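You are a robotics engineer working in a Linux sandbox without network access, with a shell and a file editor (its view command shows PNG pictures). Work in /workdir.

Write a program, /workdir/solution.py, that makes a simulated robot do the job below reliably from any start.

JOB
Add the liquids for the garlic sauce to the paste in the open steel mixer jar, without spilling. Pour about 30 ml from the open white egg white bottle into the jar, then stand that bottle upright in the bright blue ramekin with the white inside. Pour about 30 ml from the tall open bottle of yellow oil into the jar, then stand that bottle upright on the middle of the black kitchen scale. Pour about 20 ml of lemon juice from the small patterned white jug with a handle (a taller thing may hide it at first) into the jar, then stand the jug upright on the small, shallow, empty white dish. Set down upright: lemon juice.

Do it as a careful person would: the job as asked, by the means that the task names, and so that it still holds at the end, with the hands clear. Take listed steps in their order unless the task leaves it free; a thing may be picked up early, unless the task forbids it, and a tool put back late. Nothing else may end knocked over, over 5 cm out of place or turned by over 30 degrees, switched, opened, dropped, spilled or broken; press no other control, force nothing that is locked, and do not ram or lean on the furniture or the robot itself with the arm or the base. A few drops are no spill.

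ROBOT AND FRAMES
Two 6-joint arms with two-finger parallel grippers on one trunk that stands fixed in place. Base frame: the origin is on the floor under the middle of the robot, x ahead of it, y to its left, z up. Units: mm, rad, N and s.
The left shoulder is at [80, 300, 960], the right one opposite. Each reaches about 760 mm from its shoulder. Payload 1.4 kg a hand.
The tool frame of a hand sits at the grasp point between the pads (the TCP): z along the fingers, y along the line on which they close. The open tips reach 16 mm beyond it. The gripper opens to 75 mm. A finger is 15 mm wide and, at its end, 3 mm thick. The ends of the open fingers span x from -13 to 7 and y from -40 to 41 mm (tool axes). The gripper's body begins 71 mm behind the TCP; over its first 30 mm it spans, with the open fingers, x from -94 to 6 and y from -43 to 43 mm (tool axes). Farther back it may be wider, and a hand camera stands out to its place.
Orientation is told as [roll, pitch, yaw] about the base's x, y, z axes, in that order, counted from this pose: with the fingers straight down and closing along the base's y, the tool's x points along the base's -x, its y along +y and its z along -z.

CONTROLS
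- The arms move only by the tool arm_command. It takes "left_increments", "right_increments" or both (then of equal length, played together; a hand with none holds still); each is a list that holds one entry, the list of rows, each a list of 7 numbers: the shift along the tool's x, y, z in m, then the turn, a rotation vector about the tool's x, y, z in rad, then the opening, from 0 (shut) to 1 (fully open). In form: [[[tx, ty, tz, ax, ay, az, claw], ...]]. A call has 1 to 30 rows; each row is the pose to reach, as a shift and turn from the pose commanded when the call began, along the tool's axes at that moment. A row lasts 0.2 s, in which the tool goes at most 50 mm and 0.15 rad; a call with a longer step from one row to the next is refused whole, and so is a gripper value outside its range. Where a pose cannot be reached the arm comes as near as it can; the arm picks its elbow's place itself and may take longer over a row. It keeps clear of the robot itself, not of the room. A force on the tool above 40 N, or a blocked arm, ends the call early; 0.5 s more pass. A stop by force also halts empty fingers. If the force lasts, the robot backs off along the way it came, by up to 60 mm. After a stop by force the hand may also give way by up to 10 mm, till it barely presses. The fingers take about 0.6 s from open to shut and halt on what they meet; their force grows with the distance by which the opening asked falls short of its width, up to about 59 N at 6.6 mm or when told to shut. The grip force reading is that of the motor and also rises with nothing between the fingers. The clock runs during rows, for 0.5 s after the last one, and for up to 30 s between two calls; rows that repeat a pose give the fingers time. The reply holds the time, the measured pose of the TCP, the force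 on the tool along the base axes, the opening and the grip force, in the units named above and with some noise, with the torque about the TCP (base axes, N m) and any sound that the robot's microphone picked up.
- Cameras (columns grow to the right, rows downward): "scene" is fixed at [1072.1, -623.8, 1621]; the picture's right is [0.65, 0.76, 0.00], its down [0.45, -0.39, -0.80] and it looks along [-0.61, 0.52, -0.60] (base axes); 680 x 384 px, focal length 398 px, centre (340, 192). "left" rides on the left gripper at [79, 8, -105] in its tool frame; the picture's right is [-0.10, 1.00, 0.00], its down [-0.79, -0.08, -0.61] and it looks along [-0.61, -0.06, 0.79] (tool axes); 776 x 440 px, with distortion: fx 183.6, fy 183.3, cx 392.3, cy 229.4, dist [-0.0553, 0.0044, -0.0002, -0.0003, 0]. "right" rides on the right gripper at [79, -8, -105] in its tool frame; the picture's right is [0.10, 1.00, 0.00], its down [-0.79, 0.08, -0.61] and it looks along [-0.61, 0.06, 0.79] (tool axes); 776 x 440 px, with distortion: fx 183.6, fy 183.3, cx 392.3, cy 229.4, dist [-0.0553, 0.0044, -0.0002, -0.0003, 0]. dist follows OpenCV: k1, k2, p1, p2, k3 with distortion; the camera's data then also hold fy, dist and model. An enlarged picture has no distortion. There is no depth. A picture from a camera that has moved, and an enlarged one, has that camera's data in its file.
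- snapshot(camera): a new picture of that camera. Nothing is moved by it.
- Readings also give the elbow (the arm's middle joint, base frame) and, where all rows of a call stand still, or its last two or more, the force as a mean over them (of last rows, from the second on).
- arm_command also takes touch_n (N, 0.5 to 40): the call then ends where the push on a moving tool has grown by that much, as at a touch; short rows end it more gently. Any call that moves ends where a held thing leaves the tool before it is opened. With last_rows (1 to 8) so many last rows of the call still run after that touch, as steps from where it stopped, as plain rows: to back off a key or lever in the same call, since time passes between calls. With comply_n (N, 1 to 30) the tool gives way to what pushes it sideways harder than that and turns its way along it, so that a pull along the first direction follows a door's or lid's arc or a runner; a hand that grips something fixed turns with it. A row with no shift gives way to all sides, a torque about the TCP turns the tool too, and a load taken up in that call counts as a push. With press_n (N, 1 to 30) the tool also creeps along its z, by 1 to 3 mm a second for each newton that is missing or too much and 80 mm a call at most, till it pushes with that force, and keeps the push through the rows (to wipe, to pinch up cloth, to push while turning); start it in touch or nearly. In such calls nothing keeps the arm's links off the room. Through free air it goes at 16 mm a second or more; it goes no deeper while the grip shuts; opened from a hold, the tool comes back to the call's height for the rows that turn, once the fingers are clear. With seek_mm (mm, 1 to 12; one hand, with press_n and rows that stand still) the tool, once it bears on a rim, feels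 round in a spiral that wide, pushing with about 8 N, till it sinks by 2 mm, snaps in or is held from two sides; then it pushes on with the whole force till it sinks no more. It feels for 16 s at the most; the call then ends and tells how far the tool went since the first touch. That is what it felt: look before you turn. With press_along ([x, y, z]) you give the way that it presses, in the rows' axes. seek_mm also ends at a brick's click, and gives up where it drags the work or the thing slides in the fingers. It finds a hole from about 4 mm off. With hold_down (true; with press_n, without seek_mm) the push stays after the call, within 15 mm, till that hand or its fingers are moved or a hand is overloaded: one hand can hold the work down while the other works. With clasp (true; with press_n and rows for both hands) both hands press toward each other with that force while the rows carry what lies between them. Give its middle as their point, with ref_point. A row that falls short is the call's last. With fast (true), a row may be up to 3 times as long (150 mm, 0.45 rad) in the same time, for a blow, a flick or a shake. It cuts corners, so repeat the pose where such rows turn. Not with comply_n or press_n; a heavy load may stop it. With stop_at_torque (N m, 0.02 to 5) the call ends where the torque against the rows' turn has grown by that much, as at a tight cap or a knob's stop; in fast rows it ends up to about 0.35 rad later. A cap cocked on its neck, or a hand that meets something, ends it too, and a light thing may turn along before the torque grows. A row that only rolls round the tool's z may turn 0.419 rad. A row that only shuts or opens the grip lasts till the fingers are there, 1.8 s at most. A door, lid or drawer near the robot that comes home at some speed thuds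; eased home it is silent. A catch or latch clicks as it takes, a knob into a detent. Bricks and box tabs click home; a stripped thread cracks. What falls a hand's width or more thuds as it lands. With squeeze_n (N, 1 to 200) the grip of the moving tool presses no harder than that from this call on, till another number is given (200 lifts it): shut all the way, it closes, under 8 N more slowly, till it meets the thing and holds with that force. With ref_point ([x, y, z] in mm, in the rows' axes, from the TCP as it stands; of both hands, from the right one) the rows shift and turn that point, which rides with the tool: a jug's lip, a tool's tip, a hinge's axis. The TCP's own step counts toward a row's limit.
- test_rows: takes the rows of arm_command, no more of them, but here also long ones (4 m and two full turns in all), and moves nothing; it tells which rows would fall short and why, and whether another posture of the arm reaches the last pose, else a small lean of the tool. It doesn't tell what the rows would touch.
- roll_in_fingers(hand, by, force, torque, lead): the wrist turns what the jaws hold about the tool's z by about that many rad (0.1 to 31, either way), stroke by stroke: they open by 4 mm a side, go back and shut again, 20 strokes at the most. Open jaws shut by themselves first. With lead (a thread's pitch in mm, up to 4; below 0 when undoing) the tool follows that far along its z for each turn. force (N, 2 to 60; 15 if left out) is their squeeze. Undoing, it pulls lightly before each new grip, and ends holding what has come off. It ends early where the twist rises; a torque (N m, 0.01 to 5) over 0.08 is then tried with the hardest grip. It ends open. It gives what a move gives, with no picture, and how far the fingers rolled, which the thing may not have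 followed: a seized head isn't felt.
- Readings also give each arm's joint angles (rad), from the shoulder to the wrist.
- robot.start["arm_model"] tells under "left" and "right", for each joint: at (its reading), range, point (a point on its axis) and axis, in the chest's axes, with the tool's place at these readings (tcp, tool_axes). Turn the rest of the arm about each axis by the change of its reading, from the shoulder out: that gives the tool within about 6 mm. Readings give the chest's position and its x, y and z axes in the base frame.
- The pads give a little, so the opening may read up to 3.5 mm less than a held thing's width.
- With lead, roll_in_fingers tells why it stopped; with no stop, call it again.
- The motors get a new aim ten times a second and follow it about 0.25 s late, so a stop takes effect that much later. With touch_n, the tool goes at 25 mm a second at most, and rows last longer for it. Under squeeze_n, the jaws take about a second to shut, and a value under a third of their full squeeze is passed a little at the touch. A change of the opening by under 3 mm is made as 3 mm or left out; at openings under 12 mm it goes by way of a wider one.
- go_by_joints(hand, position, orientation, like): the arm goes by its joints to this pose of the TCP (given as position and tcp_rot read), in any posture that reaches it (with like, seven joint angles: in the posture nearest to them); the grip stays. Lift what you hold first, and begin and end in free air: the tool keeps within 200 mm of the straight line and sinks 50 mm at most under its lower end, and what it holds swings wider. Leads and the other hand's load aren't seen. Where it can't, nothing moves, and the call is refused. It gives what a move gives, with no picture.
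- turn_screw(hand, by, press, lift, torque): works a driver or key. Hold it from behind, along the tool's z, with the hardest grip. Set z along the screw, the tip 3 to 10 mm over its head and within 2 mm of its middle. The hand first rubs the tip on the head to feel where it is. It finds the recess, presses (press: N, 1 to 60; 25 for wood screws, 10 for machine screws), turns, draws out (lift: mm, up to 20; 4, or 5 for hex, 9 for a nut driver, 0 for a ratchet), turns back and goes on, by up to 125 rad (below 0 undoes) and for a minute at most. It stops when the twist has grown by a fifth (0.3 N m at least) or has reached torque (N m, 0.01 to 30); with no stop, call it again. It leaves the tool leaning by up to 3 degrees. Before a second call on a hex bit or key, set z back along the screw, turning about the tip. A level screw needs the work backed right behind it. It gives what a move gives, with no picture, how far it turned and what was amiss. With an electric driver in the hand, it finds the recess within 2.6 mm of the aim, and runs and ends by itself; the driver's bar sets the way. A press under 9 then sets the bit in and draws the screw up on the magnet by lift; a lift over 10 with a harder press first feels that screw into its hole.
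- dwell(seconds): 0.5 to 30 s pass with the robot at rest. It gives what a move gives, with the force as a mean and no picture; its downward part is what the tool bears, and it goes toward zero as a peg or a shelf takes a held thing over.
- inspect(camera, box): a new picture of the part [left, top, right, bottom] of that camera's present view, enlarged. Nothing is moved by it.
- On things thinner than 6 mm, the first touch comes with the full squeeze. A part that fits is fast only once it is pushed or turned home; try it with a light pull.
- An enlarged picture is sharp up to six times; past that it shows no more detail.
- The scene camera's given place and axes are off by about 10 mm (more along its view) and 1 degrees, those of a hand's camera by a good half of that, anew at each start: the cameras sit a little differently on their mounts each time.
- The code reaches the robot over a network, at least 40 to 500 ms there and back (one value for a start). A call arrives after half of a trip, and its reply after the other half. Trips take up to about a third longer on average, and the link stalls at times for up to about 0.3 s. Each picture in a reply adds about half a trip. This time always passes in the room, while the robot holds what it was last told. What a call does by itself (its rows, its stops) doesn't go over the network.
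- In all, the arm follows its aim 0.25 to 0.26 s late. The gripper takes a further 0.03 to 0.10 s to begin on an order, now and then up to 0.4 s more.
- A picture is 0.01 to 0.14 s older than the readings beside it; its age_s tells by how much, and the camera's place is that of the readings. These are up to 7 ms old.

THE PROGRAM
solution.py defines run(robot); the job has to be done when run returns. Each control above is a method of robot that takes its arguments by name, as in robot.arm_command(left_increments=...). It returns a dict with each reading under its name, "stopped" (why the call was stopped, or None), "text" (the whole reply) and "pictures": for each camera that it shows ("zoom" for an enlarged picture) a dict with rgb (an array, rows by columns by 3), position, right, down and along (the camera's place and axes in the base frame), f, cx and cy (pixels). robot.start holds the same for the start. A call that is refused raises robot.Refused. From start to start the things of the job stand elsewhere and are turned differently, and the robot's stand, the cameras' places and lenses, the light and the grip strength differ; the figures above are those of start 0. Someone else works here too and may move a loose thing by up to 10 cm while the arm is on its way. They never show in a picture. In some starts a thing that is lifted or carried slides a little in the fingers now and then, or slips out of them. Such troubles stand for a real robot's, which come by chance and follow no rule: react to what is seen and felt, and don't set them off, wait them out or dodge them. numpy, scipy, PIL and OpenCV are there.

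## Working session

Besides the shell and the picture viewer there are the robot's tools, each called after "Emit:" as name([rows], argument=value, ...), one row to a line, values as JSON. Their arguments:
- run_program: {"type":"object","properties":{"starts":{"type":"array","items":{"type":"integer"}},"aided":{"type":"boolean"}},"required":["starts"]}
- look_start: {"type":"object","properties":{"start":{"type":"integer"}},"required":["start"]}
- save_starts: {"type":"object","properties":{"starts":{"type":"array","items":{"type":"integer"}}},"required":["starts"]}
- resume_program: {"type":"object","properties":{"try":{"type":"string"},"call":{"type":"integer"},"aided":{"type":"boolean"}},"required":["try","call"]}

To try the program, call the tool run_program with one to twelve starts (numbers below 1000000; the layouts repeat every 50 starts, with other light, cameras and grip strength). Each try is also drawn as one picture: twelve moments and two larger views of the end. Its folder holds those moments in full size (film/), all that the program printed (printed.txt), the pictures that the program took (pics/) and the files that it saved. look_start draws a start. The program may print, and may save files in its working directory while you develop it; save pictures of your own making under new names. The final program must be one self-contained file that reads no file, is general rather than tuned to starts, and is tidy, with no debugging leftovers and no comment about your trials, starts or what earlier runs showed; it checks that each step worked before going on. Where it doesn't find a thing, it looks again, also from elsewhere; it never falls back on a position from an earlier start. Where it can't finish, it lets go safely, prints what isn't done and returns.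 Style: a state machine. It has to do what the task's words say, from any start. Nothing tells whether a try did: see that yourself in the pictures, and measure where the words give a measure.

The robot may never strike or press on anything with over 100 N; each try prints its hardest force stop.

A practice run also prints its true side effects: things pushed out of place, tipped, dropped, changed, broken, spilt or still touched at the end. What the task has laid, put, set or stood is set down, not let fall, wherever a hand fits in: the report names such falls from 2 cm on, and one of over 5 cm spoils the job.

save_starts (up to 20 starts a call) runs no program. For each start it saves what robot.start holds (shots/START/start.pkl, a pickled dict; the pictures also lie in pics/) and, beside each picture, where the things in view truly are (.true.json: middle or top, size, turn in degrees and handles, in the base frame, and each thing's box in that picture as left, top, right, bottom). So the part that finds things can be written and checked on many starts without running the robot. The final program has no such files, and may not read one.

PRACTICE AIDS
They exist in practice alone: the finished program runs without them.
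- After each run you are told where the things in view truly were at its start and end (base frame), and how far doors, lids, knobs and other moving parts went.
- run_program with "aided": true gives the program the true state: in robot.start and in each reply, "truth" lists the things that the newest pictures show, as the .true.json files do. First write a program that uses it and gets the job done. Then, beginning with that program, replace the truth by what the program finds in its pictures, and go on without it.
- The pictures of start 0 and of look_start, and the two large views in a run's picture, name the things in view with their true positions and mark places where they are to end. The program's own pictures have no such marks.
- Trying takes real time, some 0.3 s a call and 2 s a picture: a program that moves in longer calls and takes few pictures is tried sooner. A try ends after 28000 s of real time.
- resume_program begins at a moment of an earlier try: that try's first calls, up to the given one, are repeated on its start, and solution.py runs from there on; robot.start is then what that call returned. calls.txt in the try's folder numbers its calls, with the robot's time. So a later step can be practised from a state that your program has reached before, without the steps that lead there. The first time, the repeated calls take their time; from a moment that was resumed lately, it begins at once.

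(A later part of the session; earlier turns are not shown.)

```bash
cd /workdir; cat src/60_plan.py
```

```text
# ---------------------------------------------------------------- planning

AMPLE = 35.0
STANDOFF = 85.0
OVERSHOOT = 26.0    # how far the open fingers go past the jug to turn its handle away


@dataclass
class Liquid:
    """How much is wanted of a liquid, and how it runs. Amounts are in ml."""

    dose: float
    filling: float      # roughly, in its vessel
    head: float         # what stands over the lip when 1 ml/s runs
    power: float        # how steeply the flow grows with that
    delay: float        # seconds till the stream answers a tilt
    shown: float        # the share of the flow that its pictures show
    pouring_head: float
    contrast: float
    smear: float


@dataclass
class Vessel:
    """How a vessel is gripped and poured, and where it ends. Angles are in degrees."""

    label: str
    goal: str
    weight: float       # roughly, in N
    grips: tuple        # height of the grip and dip of the fingers, the best first
    highest_grip: float
    ahead: float        # how far its axis stands beyond the grasp point
    lip: tuple          # radius and height of its rim
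    lead: float         # how far the lip goes past the jar's middle
    asides: tuple       # angles between the fingers and the way it tips, the best first
    crossing: float     # what it costs to tip it toward the arm's own side, where it hides the jar
    dry_tilt: float     # up to here nothing runs out
    steepest: float
    wall: float
    liquid: Liquid


VESSELS = {
    'egg': Vessel('egg white bottle', 'ramekin', 1.8, ((79, 20), (84, 15), (73, 25), (70, 31), (70, 38)), 95, 3,
                  (13, 138), -12, (70, 60, 80, 50, 90), 20, 52, 96, 1.5, Liquid(30, 170, 2.2, 1.1, 0.2, 0.8, 6.5, 0.045, 1.5)),
    'oil': Vessel('oil bottle', 'scale', 2.6, ((92, 16), (88, 23), (98, 10), (80, 31), (72, 39)), 130, 0,
                  (12, 218), -12, (80, 70, 90, 60), 25, 62, 96, 1.5, Liquid(30, 215, 7, 1.8, 0.3, 1.0, 12, 0.1, 0.4)),
    'jug': Vessel('lemon juice jug', 'dish', 1.5, ((65, 23), (64, 28), (67, 20), (64, 35), (64, 43)), 76, 5,
                  (23, 80), 6, (45, 53, 61, 69, 77, 85), 2, 47, 86, 2.5, Liquid(20, 70, 2.5, 1.5, 0.25, 0.8, 4.5, 0.08, 0.4)),
}
# Where a vessel's foot rests on each of the goals, in the goal's frame.
SEATS = {'ramekin': (0, 0, 8), 'scale': (17, 0, 18), 'dish': (0, 0, 8)}


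def raised(T, height):
    return shift(0, 0, height) @ T


def drawn_back(T, distance):
    return T @ shift(0, 0, -distance)


def inward(arm, T):
    return unit((arm_base(arm.hand) - T[:3, 3]) * [1, 1, 0])


def lift_off(arm, T, goal):
    """The poses that lift a thing off the counter, or out of its goal."""
    if np.linalg.norm(T[:2, 3] - goal.pose[:2, 3]) < 45:
        return [raised(T, 50)]
    return [raised(T, 10), shift(35 * Z + 10 * inward(arm, T)) @ T]


class Space:
    """Tells how much room an arm has, with a given thing in its hand, among the things and the other arm."""

    def __init__(self, rig, arm, but=(), held=None, in_hand=None, opening=FULL_OPENING, also=()):
        self.arm, self.held, self.in_hand, self.opening = arm, held, in_hand, opening
        stands = [arm_base(hand) + circle(55, z) for hand in SIDE for z in range(-100, 51, 15)]
        parts = [part for thing in rig.world.others(held, *but) for part in thing.parts()]
        self.obstacles = cKDTree(np.vstack([*stands, *parts, *rig.other(arm).parts(), *also]))
        self.hand = np.vstack(hand_parts(arm.hand, opening))
        self.load = apply(in_hand, np.vstack(held.shape.parts)[::2]) if held else np.zeros((0, 3))

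    def distance(self, points):
        return self.obstacles.query(points, distance_upper_bound=AMPLE + 45)[0].min(-1)

    def room(self, poses):
        """The least gap at each pose, up to AMPLE; below 0 where the arm can't take the pose."""
        q, spare = self.arm.joints(poses)
        if spare.min() < -0.03:
            return np.minimum(spare * 100, -1)
        links = self.arm.calibration.chain(self.arm.hand, q)[1]
        forearm = np.linspace(links[:, 1], links[:, 2], 8, axis=1)
        hand = apply(poses, self.hand)
        gaps = [self.distance(np.concatenate([hand, apply(poses, self.load)], 1)), hand[..., 2].min(1) - COUNTER + 12,
                self.distance(np.concatenate([forearm, links[:, 3:]], 1)) - 38, 16 + spare * 200]
        return np.minimum(np.min(gaps, 0), AMPLE)

    def room_along(self, poses):
        return self.room(densely(poses)).min()

    def route(self, start, goal):
        """The poses to go through: straight if there is room, else rising and drawing in on the way."""
        def aside(T, rise, draw):
            return shift(Z * max(0, rise - T[2, 3]) + draw * inward(self.arm, T)) @ T

        ends = self.room(np.array([start, goal]))
        options = [] if self.held else [[start, *self.arm.swing_to(self.arm.joints(goal)[0])]]
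        for rise in 0, *np.arange(min(start[2, 3], goal[2, 3]) + 50, 1330, 50):
            for draw_start, draw_goal in (0, 0), (90, 0), (0, 90), (90, 90):
                options.append([start, aside(start, rise, 0), aside(start, rise, draw_start),
                                aside(goal, rise, draw_goal), aside(goal, rise, 0), goal])
                options.append([start, aside(start, rise, draw_start), aside(goal, rise, draw_goal), goal])
        options.sort(key=lambda poses: np.linalg.norm(np.diff(np.array(poses)[:, :3, 3], axis=0), axis=1).sum())
        best = -np.inf, None
        for poses in options:
            path = densely(poses)
            apart = [np.linalg.norm(path[:, :3, 3] - T[:3, 3], axis=1) for T in (start, goal)]
            wanted = np.minimum(np.minimum(*(room - 3 + 0.08 * far for room, far in zip(ends, apart))), 25)
            room = self.room(path)
            if (room >= wanted).all() and room.min() > 0:
                return poses[1:]
            best = max(best, (room.min() + 0.1 * (room - wanted).min(), poses), key=lambda pair: pair[0])
        return best[1][1:] if best[0] > 9 else None


class Pour:
    """One way to tip a held vessel over the jar: toward a bearing, over the place of its rim that lies at spin."""

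    def __init__(self, space, jar, bearing, spin, nearer, gap):
        self.space, self.jar, self.vessel = space, jar, VESSELS[space.held.name]
        self.bearing, self.spin, self.nearer, self.gap = bearing, spin, nearer, gap
        self.lip = polar(self.vessel.lip[0], spin, self.vessel.lip[1])

    def tools(self, tilts):
        """The tool's poses at these tilts: the lip comes over the jar before anything can run, as low as clears its rim."""
        space, rim, tilts = self.space, self.jar.pose[:3, 3] + Z * self.jar.shape.height, np.asarray(tilts, float)
        short = self.nearer + 130 * np.maximum(1 - tilts / self.vessel.dry_tilt, 0)
        lip = rim + polar(self.vessel.lead, self.bearing) + short[:, None] * inward(space.arm, self.jar.pose)
        axes = rot(Z, self.bearing) @ rot(Y, tilts * DEG) @ rot(Z, -self.spin)
        T = pose(axes, lip - axes @ self.lip) @ inv(space.in_hand)
        points = apply(T, np.vstack([space.hand, space.load])) - rim
        beyond = np.clip(np.hypot(points[..., 0], points[..., 1]) - self.jar.shape.radius - 18, 0, 70)
        T[:, 2, 3] += (self.gap - points[..., 2] - beyond).max(1)
        return T

    def tool(self, tilt):
        return self.tools([tilt])[0]

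    def stream_gap(self, hand):
        """How far the falling liquid passes from a tree of points on the hand."""
        fall = np.arange(0, 120, 3.0)[:, None]
        axes = rot(Y, np.linspace(self.vessel.steepest - 24, self.vessel.steepest - 6, 3) * DEG) @ rot(Z, -self.spin)
        stream = np.vstack([throw * np.sqrt(fall) * X - fall * Z for throw in (0, 2.5)]) @ axes + self.lip
        return hand.query(apply(self.space.in_hand, stream.reshape(-1, 3)))[0].min()

    def parts(self, tilt):
        """Points on the arm and the vessel at this tilt."""
        arm, T = self.space.arm, self.tool(tilt)
        vessel = [apply(T @ self.space.in_hand, part) for part in self.space.held.shape.parts]
        return arm.calibration.arm_parts(arm.hand, arm.joints(T)[0], 60) + vessel

    def lip_at(self, T):
        return apply(T @ self.space.in_hand, self.lip)


def looking_from(arm, eye, target):
    """The tool's pose at which its camera is at eye and has the target in the clear, under the fingers."""
    sight = unit(target - eye)
    axes = heading(azimuth(sight), math.asin(-sight[2]) + 3 * DEG)
    return pose(axes, eye - axes @ arm.calibration.mount[arm.hand][:3, 3])


def watching_pose(rig, arm, pour, tried):
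    """Where the free hand sees most of the stream against the jar's inside, away from the poses already tried."""
    vessel, rim = pour.vessel, pour.jar.pose[:3, 3] + Z * pour.jar.shape.height
    swept = [part for tilt in np.linspace(vessel.dry_tilt, vessel.steepest - 4, 5) for part in pour.parts(tilt)]
    space = Space(rig, arm, also=swept + pour.parts(0) + pour.parts(vessel.dry_tilt / 2))
    in_the_way = cKDTree(np.vstack(swept + [part for thing in rig.world.others(pour.space.held, pour.jar) for part in thing.parts()]))
    stream = np.r_[pour.lip_at(pour.tool(vessel.steepest - 14))[:2], rim[2]] + np.arange(-64, 45, 4)[:, None] * Z
    homeward = azimuth(arm_base(arm.hand) - rim)
    best = -np.inf, None
    for swing, rise, distance in itertools.product(np.arange(-50, 51, 10) * DEG, np.array([18, 26, 34, 42]) * DEG, (300, 360, 420)):
        eye = rim + distance * polar(math.cos(rise), homeward + swing, math.sin(rise))
        T, rays = looking_from(arm, eye, rim), unit(eye - stream)
        in_mouth = np.linalg.norm(stream + rays * (rim[2] - stream[:, 2:]) / rays[:, 2:] - rim, axis=1) < 60
        sight_lines = stream[:, None] + rays[:, None] * np.arange(-60, 260, 8)[:, None]
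        seen = 4 * np.count_nonzero(in_mouth & (in_the_way.query(sight_lines, distance_upper_bound=17)[0].min(1) > 16))
        room = space.room(T[None])[0]
        cost = 0.02 * distance + 4 * abs(swing) + sum(12 for other in tried if np.linalg.norm(other[:3, 3] - T[:3, 3]) < 90)
        best = max(best, (room - 40 * (room < 18) + 0.7 * min(seen, 48) - cost, T), key=lambda pair: pair[0])
        if best[1] is T:  # dev
            watching_pose.last = f'w{seen}/{swing / DEG:.0f}/{rise / DEG:.0f}/{distance}/r{room:.0f}'  # dev
    return best[1]


def handle_bearing(thing):
    return azimuth(-thing.pose[:3, 0])


def best_pour(space, jar):
    """The best way to pour and its merit."""
    vessel, hand = VESSELS[space.held.name], space.arm.hand
    tilts = np.r_[0, vessel.dry_tilt / 2, np.linspace(vessel.dry_tilt, vessel.steepest, 5)]
    fingers = cKDTree(np.vstack(hand_parts(hand, space.opening, 4)))
    ahead = azimuth(inv(space.in_hand)[:3, 2])
    outward = azimuth(jar.pose[:3, 3] - arm_base(hand))
    options = []
    for side, aside in itertools.product((1, -1), vessel.asides):
        spin = ahead + side * aside * DEG
        if not space.held.shape.tubes or abs(wrap(spin - math.pi)) > 50 * DEG:
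            wetting = 0.6 * max(0, 18 - Pour(space, jar, 0, spin, 0, 0).stream_gap(fingers)) + 0.2 * abs(aside - vessel.asides[0])
            for swing, nearer, gap in itertools.product(np.arange(-45, 46, 15) * DEG, (0, 15, 26, 36, 44), (20, 14, 45)):
                cost = wetting + 4 * abs(swing) + vessel.crossing * (side * SIDE[hand] > 0) + 0.003 * nearer ** 2 + 0.2 * max(gap - 20, 0)
                options.append((cost, Pour(space, jar, outward + side * (math.pi / 2 + swing), spin, nearer, gap)))
    best = -np.inf, None
    for cost, pour in sorted(options, key=lambda option: option[0]):
        if 20 - cost > best[0] and space.arm.joints(pour.tool(vessel.dry_tilt))[1] > 0:
            poses = pour.tools(tilts)
            room, load = space.room(poses).min(), apply(poses, space.load) - jar.pose[:3, 3]
            behind = np.max(load[..., 0] - 60, where=load[..., 2] < jar.shape.height + 45, initial=0)
            best = max(best, (min(room, 20) - cost - 0.08 * behind - 30 * (room < 8), pour), key=lambda pair: pair[0])
    return best


def seat_of(goal):
    return apply(goal.pose, SEATS[goal.name])


def best_placing(rig, arm, thing, in_hand, goal):
    """The best pose of the vessel on its goal and its merit."""
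    carrying = Space(rig, arm, (goal,), thing, in_hand, 60)
    leaving = Space(rig, arm, (thing, goal))
    seat = seat_of(goal)
    outward = azimuth(seat - arm_base(arm.hand))
    best = -np.inf, None
    for swing in sorted(np.arange(-80, 81, 10) * DEG, key=abs):
        if AMPLE - 8 * abs(swing) > best[0]:
            stand = pose(rot(Z, outward + swing - azimuth(inv(in_hand)[:3, 2])), seat)
            T = stand @ inv(in_hand)
            room = min(carrying.room_along([raised(T, 80), T]), leaving.room_along([T, drawn_back(T, 65)]))
            best = max(best, (room - 8 * abs(swing), stand), key=lambda pair: pair[0])
    return best


def pushed_handle(thing, bearing, overshoot):
    """The jug's pose once the open fingers have gone this far past it, and by what angle they have turned its handle."""
    off = wrap(handle_bearing(thing) - bearing)
    push = abs(off) - (58 - 0.6 * overshoot) * DEG
    if not thing.shape.tubes or push < 0 or abs(off) > 160 * DEG:
        return thing.pose, 0.0
    return shift(polar(7 * push, bearing)) @ thing.pose @ pose(rot(Z, -np.sign(off) * push)), push


def best_grip(rig, arm, thing, errand):
    """The best grip for what is left of the errand with a vessel, as (merit, bearing, height, dip)."""
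    vessel, things = VESSELS[thing.name], rig.world.things
    space = Space(rig, arm, (thing,))
    outward = azimuth(thing.pose[:3, 3] - arm_base(arm.hand))
    options = []
    for rank, (height, dip) in enumerate(vessel.grips):
        for swing in np.arange(-70, 71, 5) * DEG:
            T = grip_pose(thing, outward + swing, height, dip)
            turned, push = pushed_handle(thing, outward + swing, OVERSHOOT / 2)
            path = [drawn_back(T, STANDOFF), T, shift(turned[:3, 3] - thing.pose[:3, 3]) @ T, *lift_off(arm, T, things[vessel.goal])]
            room = min(space.room_along(path), 24)
            cost = 6 * abs(swing) + 9 * push + 50 * (push > 75 * DEG) + 30 * (room < 6)
            options.append((room - cost, rank, (outward + swing, height, dip), inv(T) @ pose(turned[:3, :3], thing.pose[:3, 3])))
    best = -np.inf, 0.0, 0.0, 0.0
    for rank in range(len(vessel.grips)):
        merit, _, grip, in_hand = max((option for option in options if option[1] == rank), key=lambda option: option[0])
        if merit - rank > best[0]:
            carrying = Space(rig, arm, (), thing, in_hand, 2 * thing.shape.radius_at(grip[1]))
            pouring = best_pour(carrying, things['jar'])[0] if 'pour' in errand else 20
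            placing = best_placing(rig, arm, thing, in_hand, things[vessel.goal])[0]
            best = max(best, (merit - rank + pouring - 20 + min(placing - 20, 0), *grip))
    return best


def grip_pose(thing, bearing, height, dip):
    return pose(heading(bearing, dip * DEG), thing.pose[:3, 3] + polar(-VESSELS[thing.name].ahead, bearing, height))
```

```bash
cd /workdir; cat src/70_pour.py
```

```text
# ---------------------------------------------------------------- measuring the dose

PITCH = 0.3     # mm for each pixel of the gauge
GRAVITY = 9810.0


class Gauge:
    """Measures the stream in enlarged pictures of the jar's mouth, against pictures taken before it ran."""

    def __init__(self, view, jar, lip, liquid):
        self.liquid = liquid
        self.view, self.lip, self.side = view, lip, unit(np.cross(lip - view.eye, Z))
        rim = jar[:3, 3] + Z * SHAPES['jar'].height
        mouth, edge = (self.on_plane(rim + circle(radius, 0)) for radius in (62, 82))
        self.falls = np.arange(edge[:, 1].min(), edge[:, 1].max(), PITCH)
        self.corner = np.array([-120 * PITCH, self.falls[0]])
        self.cells = np.dstack(np.meshgrid(np.arange(240.0), np.arange(len(self.falls))))
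        points = lip + (self.corner[0] + PITCH * self.cells[..., :1]) * self.side - self.falls[:, None, None] * Z
        self.pixels = view.pixels(points).astype(np.float32)
        self.free = ((self.pixels > 12) & (self.pixels < view.size - 13)).all(-1)
        self.mouth = self.covered([mouth], 0) & (np.abs(self.cells[..., 0] - 120) < 80)
        self.drift = np.zeros(2)
        self.dry = self.latest = remap(view.tones, self.pixels)

    def on_plane(self, points):
        """Where points show on the upright plane through the lip, as (to the side, down)."""
        normal, rays = np.cross(self.side, Z), points - self.view.eye
        met = self.view.eye - self.lip + rays * ((self.lip - self.view.eye) @ normal / (rays @ normal))[:, None]
        return np.c_[met @ self.side, -met[:, 2]]

    def covered(self, outlines, margin):
        mask = np.zeros(self.cells.shape[:2], np.uint8)
        for outline in outlines:
            hull = cv2.convexHull(np.clip((outline - self.corner) / PITCH, -5000, 5000).astype(np.int32))
            cv2.fillConvexPoly(mask, hull, 1)
            cv2.polylines(mask, [hull], True, 1, 1 + int(2 * margin / PITCH))
        return mask > 0

    def align(self, view):
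        """Lay a picture over the dry one, as the watching hand creeps. Tells how well the two agree."""
        def detail(tones):
            return blurred(tones[..., 0], 2) - cv2.blur(tones[..., 0], (41, 41))

        dry = detail(self.dry)
        slopes = np.dstack(np.gradient(dry)[::-1])[self.free]
        for _ in range(5):
            self.latest = remap(view.tones, remap(self.pixels, self.cells + self.drift))
            error = (detail(self.latest) - dry)[self.free]
            weighted = slopes.T / (1 + (error / 0.03) ** 2)
            self.drift -= np.linalg.solve(weighted @ slopes + 1e-4 * np.eye(2), weighted @ error)
        return 1 - np.median(np.abs(error)) / np.median(np.abs(dry[self.free]))

    def flow(self, view, lip, parts):
        """The flow in ml/s, or None if the jar no longer looks as it did. parts: what stands in the view."""
        self.free &= ~self.covered([self.on_plane(part) for part in parts], 9)
        clear = self.free & self.mouth
        rows = clear[:, 90:150].all(1)
        if rows.sum() < 30 or self.align(view) < 0.3:
            return None
        change = cv2.GaussianBlur(self.latest - self.dry, (0, 0), 0.6, sigmaY=self.liquid.smear / PITCH)
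        broad = cv2.medianBlur(np.clip(128.5 + 120 * change, 0, 255).astype(np.uint8), 35)
        size = np.linalg.norm((change - (broad - np.float32(128)) / 120) * np.float32([1, 0.5, 0.5]), axis=2)
        peak = cv2.dilate(size, np.ones((5, 21), np.uint8))
        wet = (size > 0.35 * peak) & (peak > max(self.liquid.contrast, 6 * np.median(size[clear]))) & clear
        wet = cv2.morphologyEx(wet.astype(np.uint8), cv2.MORPH_CLOSE, np.ones((1, 7), np.uint8))
        count = np.cumsum(wet, 1, dtype=int)
        into_run = count - np.maximum.accumulate(count * (1 - wet), 1)
        sections = math.pi / 4 * PITCH ** 2 * ((2 * into_run - 1) * wet).sum(1)
        self.wet, self.size, self.rows = wet, size, rows  # dev
        flows = (sections * np.sqrt(2 * GRAVITY * np.maximum(self.falls + lip[2] - self.lip[2] + 5, 5)))[rows] / 1000
        return float(np.mean(flows))


class Watch:
    """The free hand's camera, trained on the jar's mouth. seen_at: where that camera has the jar."""

    def __init__(self, rig, way, wide, seen_at):
        self.rig, self.way, self.wide = rig, way, wide
        self.offset = seen_at[:3, 3] - way.jar.pose[:3, 3]
        self.box = wide.pixels(seen_at[:3, 3] + circle(92, way.jar.shape.height))
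        lip = way.lip_at(way.tool(way.vessel.steepest - 14)) + self.offset
        self.gauge = Gauge(rig.enlarged(wide, self.box), seen_at, lip, way.vessel.liquid)

    def flow(self):
        """The flow in a new picture, and that picture's age."""
        arm, view = self.way.space.arm, self.rig.enlarged(self.wide, self.box)
        parts = [part + self.offset for part in arm.parts()[:5] + arm.held.parts()]
        self.last = view, parts  # dev
        flow = self.gauge.flow(view, self.way.lip_at(arm.tool) + self.offset, parts)
        if flow is None:
            raise Failed("the jar's mouth is out of sight")
        return flow, view.age


def capacity(shape, vessel, tilts):
    """How many ml a vessel keeps at these tilts."""
    z = np.arange(3, shape.height, 0.5)
    radius = shape.radius_at(z) - vessel.wall
    edge = np.clip((vessel.lip[0] - 2.5 - np.outer(1 / np.tan(tilts * DEG), shape.height - z)) / radius, -1, 1)
    return (radius ** 2 * (np.arccos(edge) - edge * np.sqrt(1 - edge ** 2))).sum(1) * 0.5 / 1000


class Dose:
    """Reckons what has run out, weighing guesses at the filling, at the liquid's speed and at the gauge's scale."""

    def __init__(self, shape, vessel, time, tilt):
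        self.liquid, self.time = vessel.liquid, time
        self.tilts = np.arange(100, 30, -0.25)
        self.keeps = capacity(shape, vessel, self.tilts)
        filling, speed, scale = np.ix_(np.linspace(-3.5, 3.5, 700), np.linspace(-2, 2, 7), np.linspace(-2, 2, 9))
        self.filling = self.liquid.filling * (1 + 0.2 * filling)
        self.speed, self.scale = np.exp(0.3 * speed), self.liquid.shown * np.exp(0.25 * scale)
        self.belief = -0.5 * (filling ** 2 + speed ** 2 + scale ** 2)
        self.poured = self.flow = 0 * self.filling * self.speed
        self.history = [(time, tilt)]

    def run_until(self, time):
        times = np.linspace(self.time, time, 2 + int((time - self.time) / 0.1))
        for tilt in np.interp(times[1:] - self.liquid.delay, *np.array(self.history).T):
            over = np.maximum(self.filling - self.poured - np.interp(-tilt, -self.tilts, self.keeps), 0)
            self.flow = np.minimum(self.speed * (over / self.liquid.head) ** self.liquid.power, 4 * over)
            self.poured = self.poured + self.flow * (times[1] - times[0])
        self.time = time

    def see(self, flow):
        """Weigh in a measured flow. Drops may be missed, and now and then something else is taken for one."""
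        noticed = 0.02 + 0.88 * (1 - np.exp(-self.scale * self.flow / 0.35))
        if flow < 0.02:
            self.belief = self.belief + np.log(1 - noticed)
        else:
            error = np.log((flow + 0.15) / (self.scale * self.flow + 0.15)) / 0.55
            self.belief = self.belief + np.log(noticed) - 3 * np.log1p(error ** 2 / 5)

    def weights(self):
        weights = np.exp(self.belief - self.belief.max()).sum(2, keepdims=True)
        return weights / weights.sum()

    def mean(self, values):
        return float((self.weights() * values).sum())

    def tilt_for(self, over):
        """The tilt at which this many ml stand over the lip, if the vessel is as full as it well may be."""
        left = (self.filling - self.poured).ravel()
        order = np.argsort(left)
        most = np.interp(0.95, np.cumsum(self.weights().ravel()[order]), left[order])
        return np.interp(most - over, self.keeps, self.tilts)
```

```bash
cd /workdir; cat src/80_job.py
```

```text
# ---------------------------------------------------------------- the job

# The postures from which either hand looks over the counter; it rests in the first lookout.
RISEN = (-0.04, -0.14, 1.51, 1.39, 1.56, -0.04)
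LOOKOUTS = [(-0.28, -0.04, 1.12, 1.43, 1.28, -0.40), (0.28, -0.59, 2.05, 0.37, 1.59, -1.48), (0.61, 0.33, 0.58, 1.45, 2.13, 0.49)]
SEARCH_ORDER = ('jar', 'oil', 'egg', 'ramekin', 'scale', 'dish', 'jug')
PATIENCE = 14       # mishaps before the job is given up


def surroundings(middle, radius):
    return middle + np.vstack([circle(radius, z, radius) for z in (0, 150)])


def upright(T):
    return pose(rot(Z, azimuth(T[:3, 0])), T[:3, 3])


class Job:
    """A state machine: each state is a method that returns the next one. A state that fails leads to recover."""

    def __init__(self, robot):
        self.rig = Rig(robot)
        self.world, self.things = self.rig.world, self.rig.world.things
        self.first_view = self.rig.view(robot.start['pictures']['scene'], 'scene')
        self.errands = {name: ['pour', 'place'] for name in VESSELS}
        self.poured = dict.fromkeys(VESSELS, 0.0)
        self.mishaps, self.tilt, self.watched_from = 0, 0.0, []
        self.arm = self.rig.arms['left']
        self.thing = self.vessel = self.goal = None
        self.grip = self.origin = self.first_seen = self.stand = None
        self.way = self.watch = self.dose = None
        self.note = self.world.note  # dev

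    def run(self):
        state = self.survey
        while state:
            self.enter(state)  # dev
            try:
                state = state()
            except Exception as trouble:    # whatever it is, a vessel must not stay tipped
                self.trace()  # dev
                print('%s: %s' % (state.__name__.replace('_', ' '), trouble))
                self.mishaps += 1
                state = self.recover if self.mishaps < PATIENCE + 5 else None
        undone = ['%s the %s' % (step, VESSELS[name].label) for name, errand in self.errands.items() for step in errand]
        print('Not done: ' + ', '.join(undone) if undone else 'All three liquids are poured and their vessels stand in place.')

    def enter(self, state):  # dev
        pass  # dev

    def trace(self):  # dev
        pass  # dev

    def record(self, *what):  # dev
        pass  # dev

    @property
    def errand(self):
        return self.errands[self.thing.name]

    # ------------------------------------------------------------ looking

    def scene_view(self, middle, radius=170):
        self.first_view.pose = self.world.calibration.camera(self.first_view)
        return self.rig.enlarged(self.first_view, self.first_view.pixels(surroundings(middle, radius)))

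    def scene_views(self):
        return [self.scene_view(np.array([560, y, COUNTER])) for y in (230, 0, -230)]

    def hand_views(self, arm, y):
        """A wide picture from a hand, and an enlarged one of the counter about this y."""
        wide = self.rig.picture(arm.hand)
        self.world.calibration.take_bearings(wide)
        worktop = WORKTOP[12:-12:6, ::6].reshape(-1, 3)
        ahead = worktop[(np.abs(worktop[:, 1] - y) < 190) & wide.shows(worktop)]
        if not len(ahead):
            return [wide]
        middle = np.clip(np.median(wide.pixels(ahead), 0), [190, 108], wide.size - [191, 109])
        return [wide, self.rig.enlarged(wide, middle + [[-190, -108], [190, 108]])]

    def views_of(self, thing):
        return [self.scene_view(thing.pose[:3, 3])] + [self.rig.picture(hand) for hand in SIDE]

    def look_over(self):
        """Bring the places of the things that are still to be used up to date."""
        views = self.scene_views() + [self.rig.picture(hand) for hand in SIDE]
        finished = [self.things[name] for done, errand in self.errands.items() if not errand for name in (done, VESSELS[done].goal)]
        for thing in self.world.others(self.arm.held, *finished):
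            self.world.stays(thing, views)

    def sight(self, thing, view=None, spread=NEARBY):
        """Take a standing thing's place from the working hand's camera. Fails if it has gone."""
        match = self.world.spot(thing, view or self.rig.picture(self.arm.hand), spread)
        self.note('sight', thing.name, match.score, match.seen, difference(match.pose, thing.pose) / [1, 1, 1, DEG, DEG, DEG])
        if match.score > SURE and match.seen > 0.25:
            thing.pose = upright(match.pose)
            return match
        before = thing.pose
        if not self.world.stays(thing, self.views_of(thing)):
            if thing.pose is before:
                thing.pose = None
            raise Failed('the %s is not where it was' % thing.name)
        return None

    def held_as_seen(self, view, slides=(0,)):
        """The vessel's pose in the fingers as their camera has it, trying these slides downhill; None if not made out."""
        arm, thing = self.arm, self.thing
        self.world.screen([view], thing)
        downhill = unit(arm.tool[2, 1] * arm.tool[:3, 1] - Z)
        matches = [fit(view, thing.shape, shift(slide * downhill) @ thing.pose, IN_FINGERS, 14) for slide in slides]
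        match = max(matches, key=lambda match: match.score - 0.002 * np.linalg.norm(match.pose[:3, 3] - thing.pose[:3, 3]))
        self.note('held', [m.score for m in matches], match.seen, difference(match.pose, thing.pose) / [1, 1, 1, DEG, DEG, DEG], arm.weight, arm.width)
        return inv(arm.tool) @ match.pose if match.score > LIKELY else None

    def sight_held(self, view=None):
        """Follow a slide of the vessel in the fingers, by what has changed in their camera since it was gripped."""
        arm = self.arm
        seen = self.held_as_seen(view or self.rig.picture(arm.hand), (0, 13, 26, 39))
        if seen is not None:
            slide = seen @ inv(self.first_seen)
            if np.linalg.norm(slide[:3, 3]) > 4 or np.linalg.norm(turn_of(slide[:3, :3])) > 2.8 * DEG:
                self.note('SLID', slide[:3, 3], turn_of(slide[:3, :3]) / DEG)
                self.first_seen, arm.in_hand = seen, slide @ arm.in_hand
                self.thing.pose = arm.tool @ arm.in_hand

    def hold_is_safe(self):
        tool = inv(self.arm.in_hand)
        return tool[2, 3] < self.vessel.highest_grip and np.hypot(*tool[:2, 3]) < 19

    def check_hold(self, view=None):
        self.sight_held(view)
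        if not self.hold_is_safe():
            raise Failed('the %s has slid in the fingers' % self.vessel.label)

    # ------------------------------------------------------------ moving

    def space(self, arm, *but):
        return Space(self.rig, arm, but, arm.held, arm.in_hand, arm.width)

    def travel(self, arm, goal, toward=None):
        """Go round what stands in the way; near the end, look now and then whether the thing ahead is still there."""
        route = self.space(arm).route(arm.tool, goal)
        if route is None:
            raise Failed('no free way for the %s hand' % arm.hand)
        path = densely([arm.tool, *route])
        left = np.cumsum(np.linalg.norm(np.diff(path[::-1, :3, 3], axis=0), axis=1))[::-1]
        stops = [np.count_nonzero(left > rest) for rest in (180, 80) if toward and left[0] > rest + 40]
        for k, leg in enumerate(np.split(path[1:], stops)):
            if k:
                self.sight(toward)
            self.rig.move(arm, list(leg), STEADY if arm.held else BRISK)

    def rest(self, arm):
        if np.abs(arm.q - LOOKOUTS[0]).max() > 0.1:
            self.travel(arm, self.world.calibration.tool(arm.hand, LOOKOUTS[0]))

    def tip(self, tilt):
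        count = 2 + int(abs(tilt - self.tilt) / 12)
        poses, self.tilt = self.way.tools(np.linspace(self.tilt, tilt, count)[1:]), max(tilt, self.tilt)
        self.rig.move(self.arm, poses)
        self.tilt = tilt

    def tip_by(self, step, pace):
        poses, self.tilt = self.way.tools([self.tilt, self.tilt + step]), self.tilt + step
        self.rig.nudge(self.arm, *poses, pace)

    def lower(self, rim):
        """Stand the held vessel down, past a rim of this height, and take its weight off the arm."""
        rig, arm = self.rig, self.arm
        T = self.stand @ inv(arm.in_hand)
        rig.settle(arm, raised(T, rim + 6))
        rig.move(arm, [raised(T, 6)], SLOW)
        if arm.tool[2, 3] < T[2, 3] + 16:
            rig.settle(arm, raised(T, 6))
            self.note('over', difference(arm.tool, T) / [1, 1, 1, DEG, DEG, DEG])
            rig.move(arm, [T], SLOW)
            arm.bias = np.zeros(6)
            rig.move(arm, [raised(T, -3)], SLOW, 0.0)
        self.note('down', difference(arm.tool, T) / [1, 1, 1, DEG, DEG, DEG], arm.bias / DEG)
        if arm.tool[2, 3] > T[2, 3] + 11:
            arm.bias = np.zeros(6)
            rig.move(arm, [raised(arm.tool, 20)], SLOW, self.vessel.weight)
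            raise Failed('the %s did not come down' % self.vessel.label)

    def let_go(self):
        """Open the fingers and draw them away from the vessel."""
        arm = self.arm
        arm.held, arm.weight, arm.bias = None, 0.0, np.zeros(6)
        self.rig.grip(arm, FULL_OPENING)
        space, T = self.space(arm, self.thing), arm.tool
        ways = [drawn_back(T, 70), raised(drawn_back(T, 60), 25), raised(drawn_back(T, 45), 45)]
        self.rig.move(arm, [max(ways, key=lambda way: min(space.room(between(T, way)[4:]).min(), 10))], STEADY)

    # ------------------------------------------------------------ states: finding

    def survey(self):
        """Look over the counter from both hands, calibrate, and find the things."""
        arms, calibration = self.rig.arms.values(), self.world.calibration
        self.rig.move_all({arm: [raised(arm.tool, max(0, 990 - arm.tool[2, 3])), forward(arm.hand, RISEN)] for arm in arms})
        calibration.take_bearings(self.first_view)
        views = [self.first_view]
        for k, posture in enumerate(LOOKOUTS):
            self.rig.move_all({arm: arm.swing_to(posture) for arm in arms})
            views += [view for arm in arms for view in self.hand_views(arm, 130 * SIDE[arm.hand])]
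            views += self.scene_views() if k == 0 else []
        self.rig.move_all({arm: arm.swing_to(LOOKOUTS[0]) for arm in arms})
        calibration.adjust(views, [])
        for name in SEARCH_ORDER:
            if self.world.find(self.things[name], views, blur=2 if len(self.world.others()) < 3 else 1):
                calibration.adjust(views, self.world.others())
        for thing in self.world.others():
            self.world.refine(thing, views)
        calibration.adjust(views, self.world.others())
        return self.choose if len(self.world.others()) == len(self.things) else self.search

    def search(self):
        """Look from elsewhere for the things whose place is not known."""
        views = self.scene_views()
        for swing, y, arm in itertools.product((0, -0.7, 0.7), (100, 330), self.rig.arms.values()):
            missing = [self.things[name] for name in SEARCH_ORDER if self.things[name].pose is None]
            target = np.array([540, y * SIDE[arm.hand], COUNTER])
            T = looking_from(arm, target + polar(230, azimuth(arm_base(arm.hand) - target) + swing, 320), target)
            if missing and not arm.held and self.space(arm).room(T[None])[0] > 20:
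                self.travel(arm, T)
                views = views[:3] + views[3:][-6:] + self.hand_views(arm, target[1])
                self.rest(arm)
                for thing in missing:
                    if self.world.find(thing, views, least=0.45):
                        self.world.refine(thing, views)
        if self.lacking():
            self.mishaps += PATIENCE // 3
            raise Failed('not found: ' + ', '.join(self.lacking()))
        return self.choose

    def lacking(self):
        """The things that the next errand needs and whose place is not known."""
        needed = next(([name, VESSELS[name].goal, 'jar'] for name, errand in self.errands.items() if errand), [])
        return [name for name in needed if self.things[name].pose is None]

    def choose(self):
        """Go on with the vessel in hand, or take up the next errand."""
        name = next((name for name, errand in self.errands.items() if errand), None)
        if name is None or self.mishaps > PATIENCE:
            return self.put_back if self.arm.held else self.withdraw
        self.thing, self.vessel, self.goal = self.things[name], VESSELS[name], self.things[VESSELS[name].goal]
        if self.lacking():
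            return self.search
        if self.arm.held:
            return self.carry_to_jar if 'pour' in self.errand else self.carry_to_goal
        return self.approach

    # ------------------------------------------------------------ states: picking up

    def approach(self):
        rig, thing = self.rig, self.thing
        for arm in rig.arms.values():
            self.rest(arm)
        self.look_over()
        side = thing.pose[1, 3] + self.goal.pose[1, 3]
        best = -np.inf, None, None
        for arm in sorted(rig.arms.values(), key=lambda arm: -side * SIDE[arm.hand]):
            if best[0] < -25:
                merit, *grip = best_grip(rig, arm, thing, self.errand)
                best = max(best, (merit, arm, grip), key=lambda option: option[0])
        if best[1] is None:
            raise Failed('no way to grip the %s' % self.vessel.label)
        _, self.arm, self.grip = best
        self.note('grip', best[0], self.arm.hand, self.grip[0] / DEG, *self.grip[1:])
        self.travel(self.arm, drawn_back(grip_pose(thing, *self.grip), STANDOFF), thing)
        return self.reach_in

    def reach_in(self):
        """Bring the open fingers round the vessel. They turn the jug's handle out of their way as they go."""
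        rig, arm, thing, bearing = self.rig, self.arm, self.thing, self.grip[0]
        self.sight(thing)
        rig.settle(arm, drawn_back(grip_pose(thing, *self.grip), 58), 3)
        self.sight(thing)
        T, space = grip_pose(thing, *self.grip), self.space(arm, thing)
        overshoot = next((far for far in np.arange(OVERSHOOT, 5, -6) if space.room((shift(polar(far, bearing)) @ T)[None])[0] > 5), 0)
        turned, push = pushed_handle(thing, bearing, overshoot)
        rig.move(arm, [T, shift(polar(overshoot, bearing)) @ T, T] if push else [T], SLOW)
        thing.pose = turned
        self.sight(thing)
        rig.settle(arm, grip_pose(thing, *self.grip))
        return self.close

    def close(self):
        rig, arm, thing = self.rig, self.arm, self.thing
        rig.grip(arm, 0)
        self.note('closed', arm.width)
        if abs(arm.width - 2 * thing.shape.radius_at(self.grip[1])) > 4.5:
            raise Failed('the fingers did not close on the body of the %s' % self.vessel.label)
        view = rig.picture(arm.hand)
        self.sight(thing, view)
        self.origin, arm.in_hand = thing.pose, inv(arm.tool) @ thing.pose
        arm.in_hand[1, 3] = 0
        arm.held, thing.pose = thing, arm.tool @ arm.in_hand
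        seen = self.held_as_seen(view)
        self.first_seen = arm.in_hand if seen is None else seen
        return self.lift

    def lift(self):
        self.rig.move(self.arm, lift_off(self.arm, self.arm.tool, self.goal), SLOW, self.vessel.weight)
        self.check_hold()
        return self.choose

    # ------------------------------------------------------------ states: pouring

    def carry_to_jar(self):
        rig, arm, watcher, jar = self.rig, self.arm, self.rig.other(self.arm), self.things['jar']
        self.rest(watcher)
        self.look_over()
        merit, self.way = best_pour(self.space(arm), jar)
        if merit < -45:
            self.mishaps += 1
            print('The %s has to be gripped anew to be poured.' % self.vessel.label)
            return self.put_back
        self.note('pour', merit, self.way.bearing / DEG, self.way.nearer, self.way.gap, 'aside', wrap(self.way.spin - azimuth(inv(arm.in_hand)[:3, 2])) / DEG)
        self.travel(arm, self.way.tool(0), jar)
        self.watched_from.append(watching_pose(rig, watcher, self.way, self.watched_from))
        self.travel(watcher, self.watched_from[-1])
        view = rig.picture(arm.hand)
        self.check_hold(view)
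        self.sight(jar, view)
        return self.tip_over

    def tip_over(self):
        """Bring the lip over the jar, short of the tilt at which anything runs, and get the watching camera ready."""
        rig, arm, way, vessel, jar = self.rig, self.arm, self.way, self.vessel, self.things['jar']
        way.space = self.space(arm)
        self.tip(vessel.dry_tilt)
        self.check_hold()
        way.space = self.space(arm)
        self.tip(vessel.dry_tilt + 3)
        wide = rig.picture(rig.other(arm).hand)
        match = self.world.spot(jar, wide)
        self.note('watch', match.score, match.seen, difference(match.pose, jar.pose) / [1, 1, 1, DEG, DEG, DEG])
        if match.score < SURE:
            self.sight(jar)
        self.watch = Watch(rig, way, wide, match.pose if match.score > LIKELY else jar.pose)
        self.dose = Dose(self.thing.shape, vessel, rig.time, lean(self.thing.pose) / DEG)
        self.record('ready')  # dev
        return self.pour

    def pour(self):
        """Tip a little further, measure the stream, and stop in time for what is still to run."""
        rig, dose, liquid = self.rig, self.dose, self.vessel.liquid
        wanted, before = liquid.dose - self.poured[self.thing.name], dose.history[-1][1]
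        step = dose.tilt_for(min(liquid.pouring_head, wanted - dose.mean(dose.poured) + 0.8 * liquid.head)) - before
        self.tip_by(np.clip(step, 0, 3), CREEP)
        dose.history += [(rig.began + 0.25, before), (rig.time - 0.2, lean(self.thing.pose) / DEG)]
        flow, age = self.watch.flow()
        trip = min(0.4 * rig.pause, 0.6)
        dose.run_until(rig.time + trip - age)
        dose.see(flow)
        self.record('shot', flow)  # dev
        coming = dose.mean(dose.flow) * (1.5 * trip + 0.5 + liquid.delay + 0.5 * (rig.pause + 0.7))
        if dose.mean(dose.poured) + coming > wanted or self.tilt > self.vessel.steepest:
            return self.tip_back
        return self.pour

    def tip_back(self):
        """Cut the stream off, let the last drops fall into the jar, and come upright."""
        rig, dose, name = self.rig, self.dose, self.thing.name
        if dose:
            self.dose = None
            self.tip_by(-10, BRISK)
            dose.history += [(rig.began + 0.25, dose.history[-1][1]), (rig.time - 0.2, lean(self.thing.pose) / DEG)]
            dose.run_until(rig.time + 1)
            self.poured[name] += dose.mean(dose.poured)
            self.record('back')  # dev
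            rig.grip(self.arm, 0)
        self.tip(0)
        self.note('poured', self.poured[name])
        if self.poured[name] > 0.85 * self.vessel.liquid.dose:
            self.errand.remove('pour')
            self.watched_from.clear()
            return self.choose
        raise Failed('only about %.0f ml have run from the %s' % (self.poured[name], self.vessel.label))

    # ------------------------------------------------------------ states: setting down

    def carry_to_goal(self):
        rig, arm, goal = self.rig, self.arm, self.goal
        self.rest(rig.other(arm))
        self.look_over()
        self.sight_held()
        merit, self.stand = best_placing(rig, arm, self.thing, arm.in_hand, goal)
        self.note('placing', merit)
        self.travel(arm, raised(self.stand, goal.shape.height + 14) @ inv(arm.in_hand), goal)
        return self.set_down

    def set_down(self):
        view = self.rig.picture(self.arm.hand)
        self.sight_held(view)
        self.sight(self.goal, view)
        self.stand = pose(self.stand[:3, :3], seat_of(self.goal))
        self.lower(self.goal.shape.height - SEATS[self.goal.name][2])
        return self.release

    def release(self):
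        """Let go, and see that the vessel stands upright on its goal."""
        thing, goal = self.thing, self.goal
        thing.pose = self.stand
        self.let_go()
        view = self.rig.picture(self.arm.hand)
        match = self.sight(thing, view, IN_FINGERS)
        self.sight(goal, view)
        off = thing.pose[:3, 3] - seat_of(goal)
        self.note('seated', off, lean(match.pose) / DEG if match else None)
        if np.hypot(*off[:2]) > 16 or off[2] > 12 or match and lean(match.pose) > 9 * DEG:
            raise Failed('the %s does not stand well on the %s' % (self.vessel.label, goal.name))
        if 'pour' not in self.errand:
            self.errand.remove('place')
        return self.choose

    def put_back(self):
        """Stand the held vessel down for the time being: where it was taken from if it is still there, else on its goal."""
        arm = self.arm
        self.stand = pose(upright(self.thing.pose)[:3, :3], self.origin[:3, 3])
        if np.linalg.norm(self.thing.pose[:2, 3] - self.origin[:2, 3]) > 45:
            if self.goal.pose is not None:
                return self.carry_to_goal
            self.stand = self.origin
            self.travel(arm, raised(self.stand, 25) @ inv(arm.in_hand))
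        self.lower(0)
        self.thing.pose = self.stand
        self.let_go()
        return self.choose

    # ------------------------------------------------------------ states: mishaps and the end

    def recover(self):
        """Get the vessel upright, or the empty hand clear, before anything is tried again."""
        arm, thing = self.arm, self.thing
        if not self.world.others():
            return self.survey if self.mishaps < 3 else None
        if arm.held and arm.width < thing.shape.radius:
            over_goal = self.goal.pose is not None and np.linalg.norm(thing.place[:2] - self.goal.place[:2]) < 40
            thing.pose = raised(standing(thing.place), over_goal * SEATS[self.goal.name][2])
            self.tilt, self.dose = 0.0, None
            self.let_go()
        elif arm.held:
            if self.tilt:
                return self.tip_back
            self.sight_held()
            return self.choose if self.hold_is_safe() else self.put_back
        elif thing and (thing.pose is None or np.linalg.norm(arm.tool[:2, 3] - thing.pose[:2, 3]) < 50):
            self.let_go()
        self.look_over()
        return self.choose

    def withdraw(self):
        for arm in self.rig.arms.values():
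            self.rest(arm)


def run(robot):
    Job(robot).run()
```

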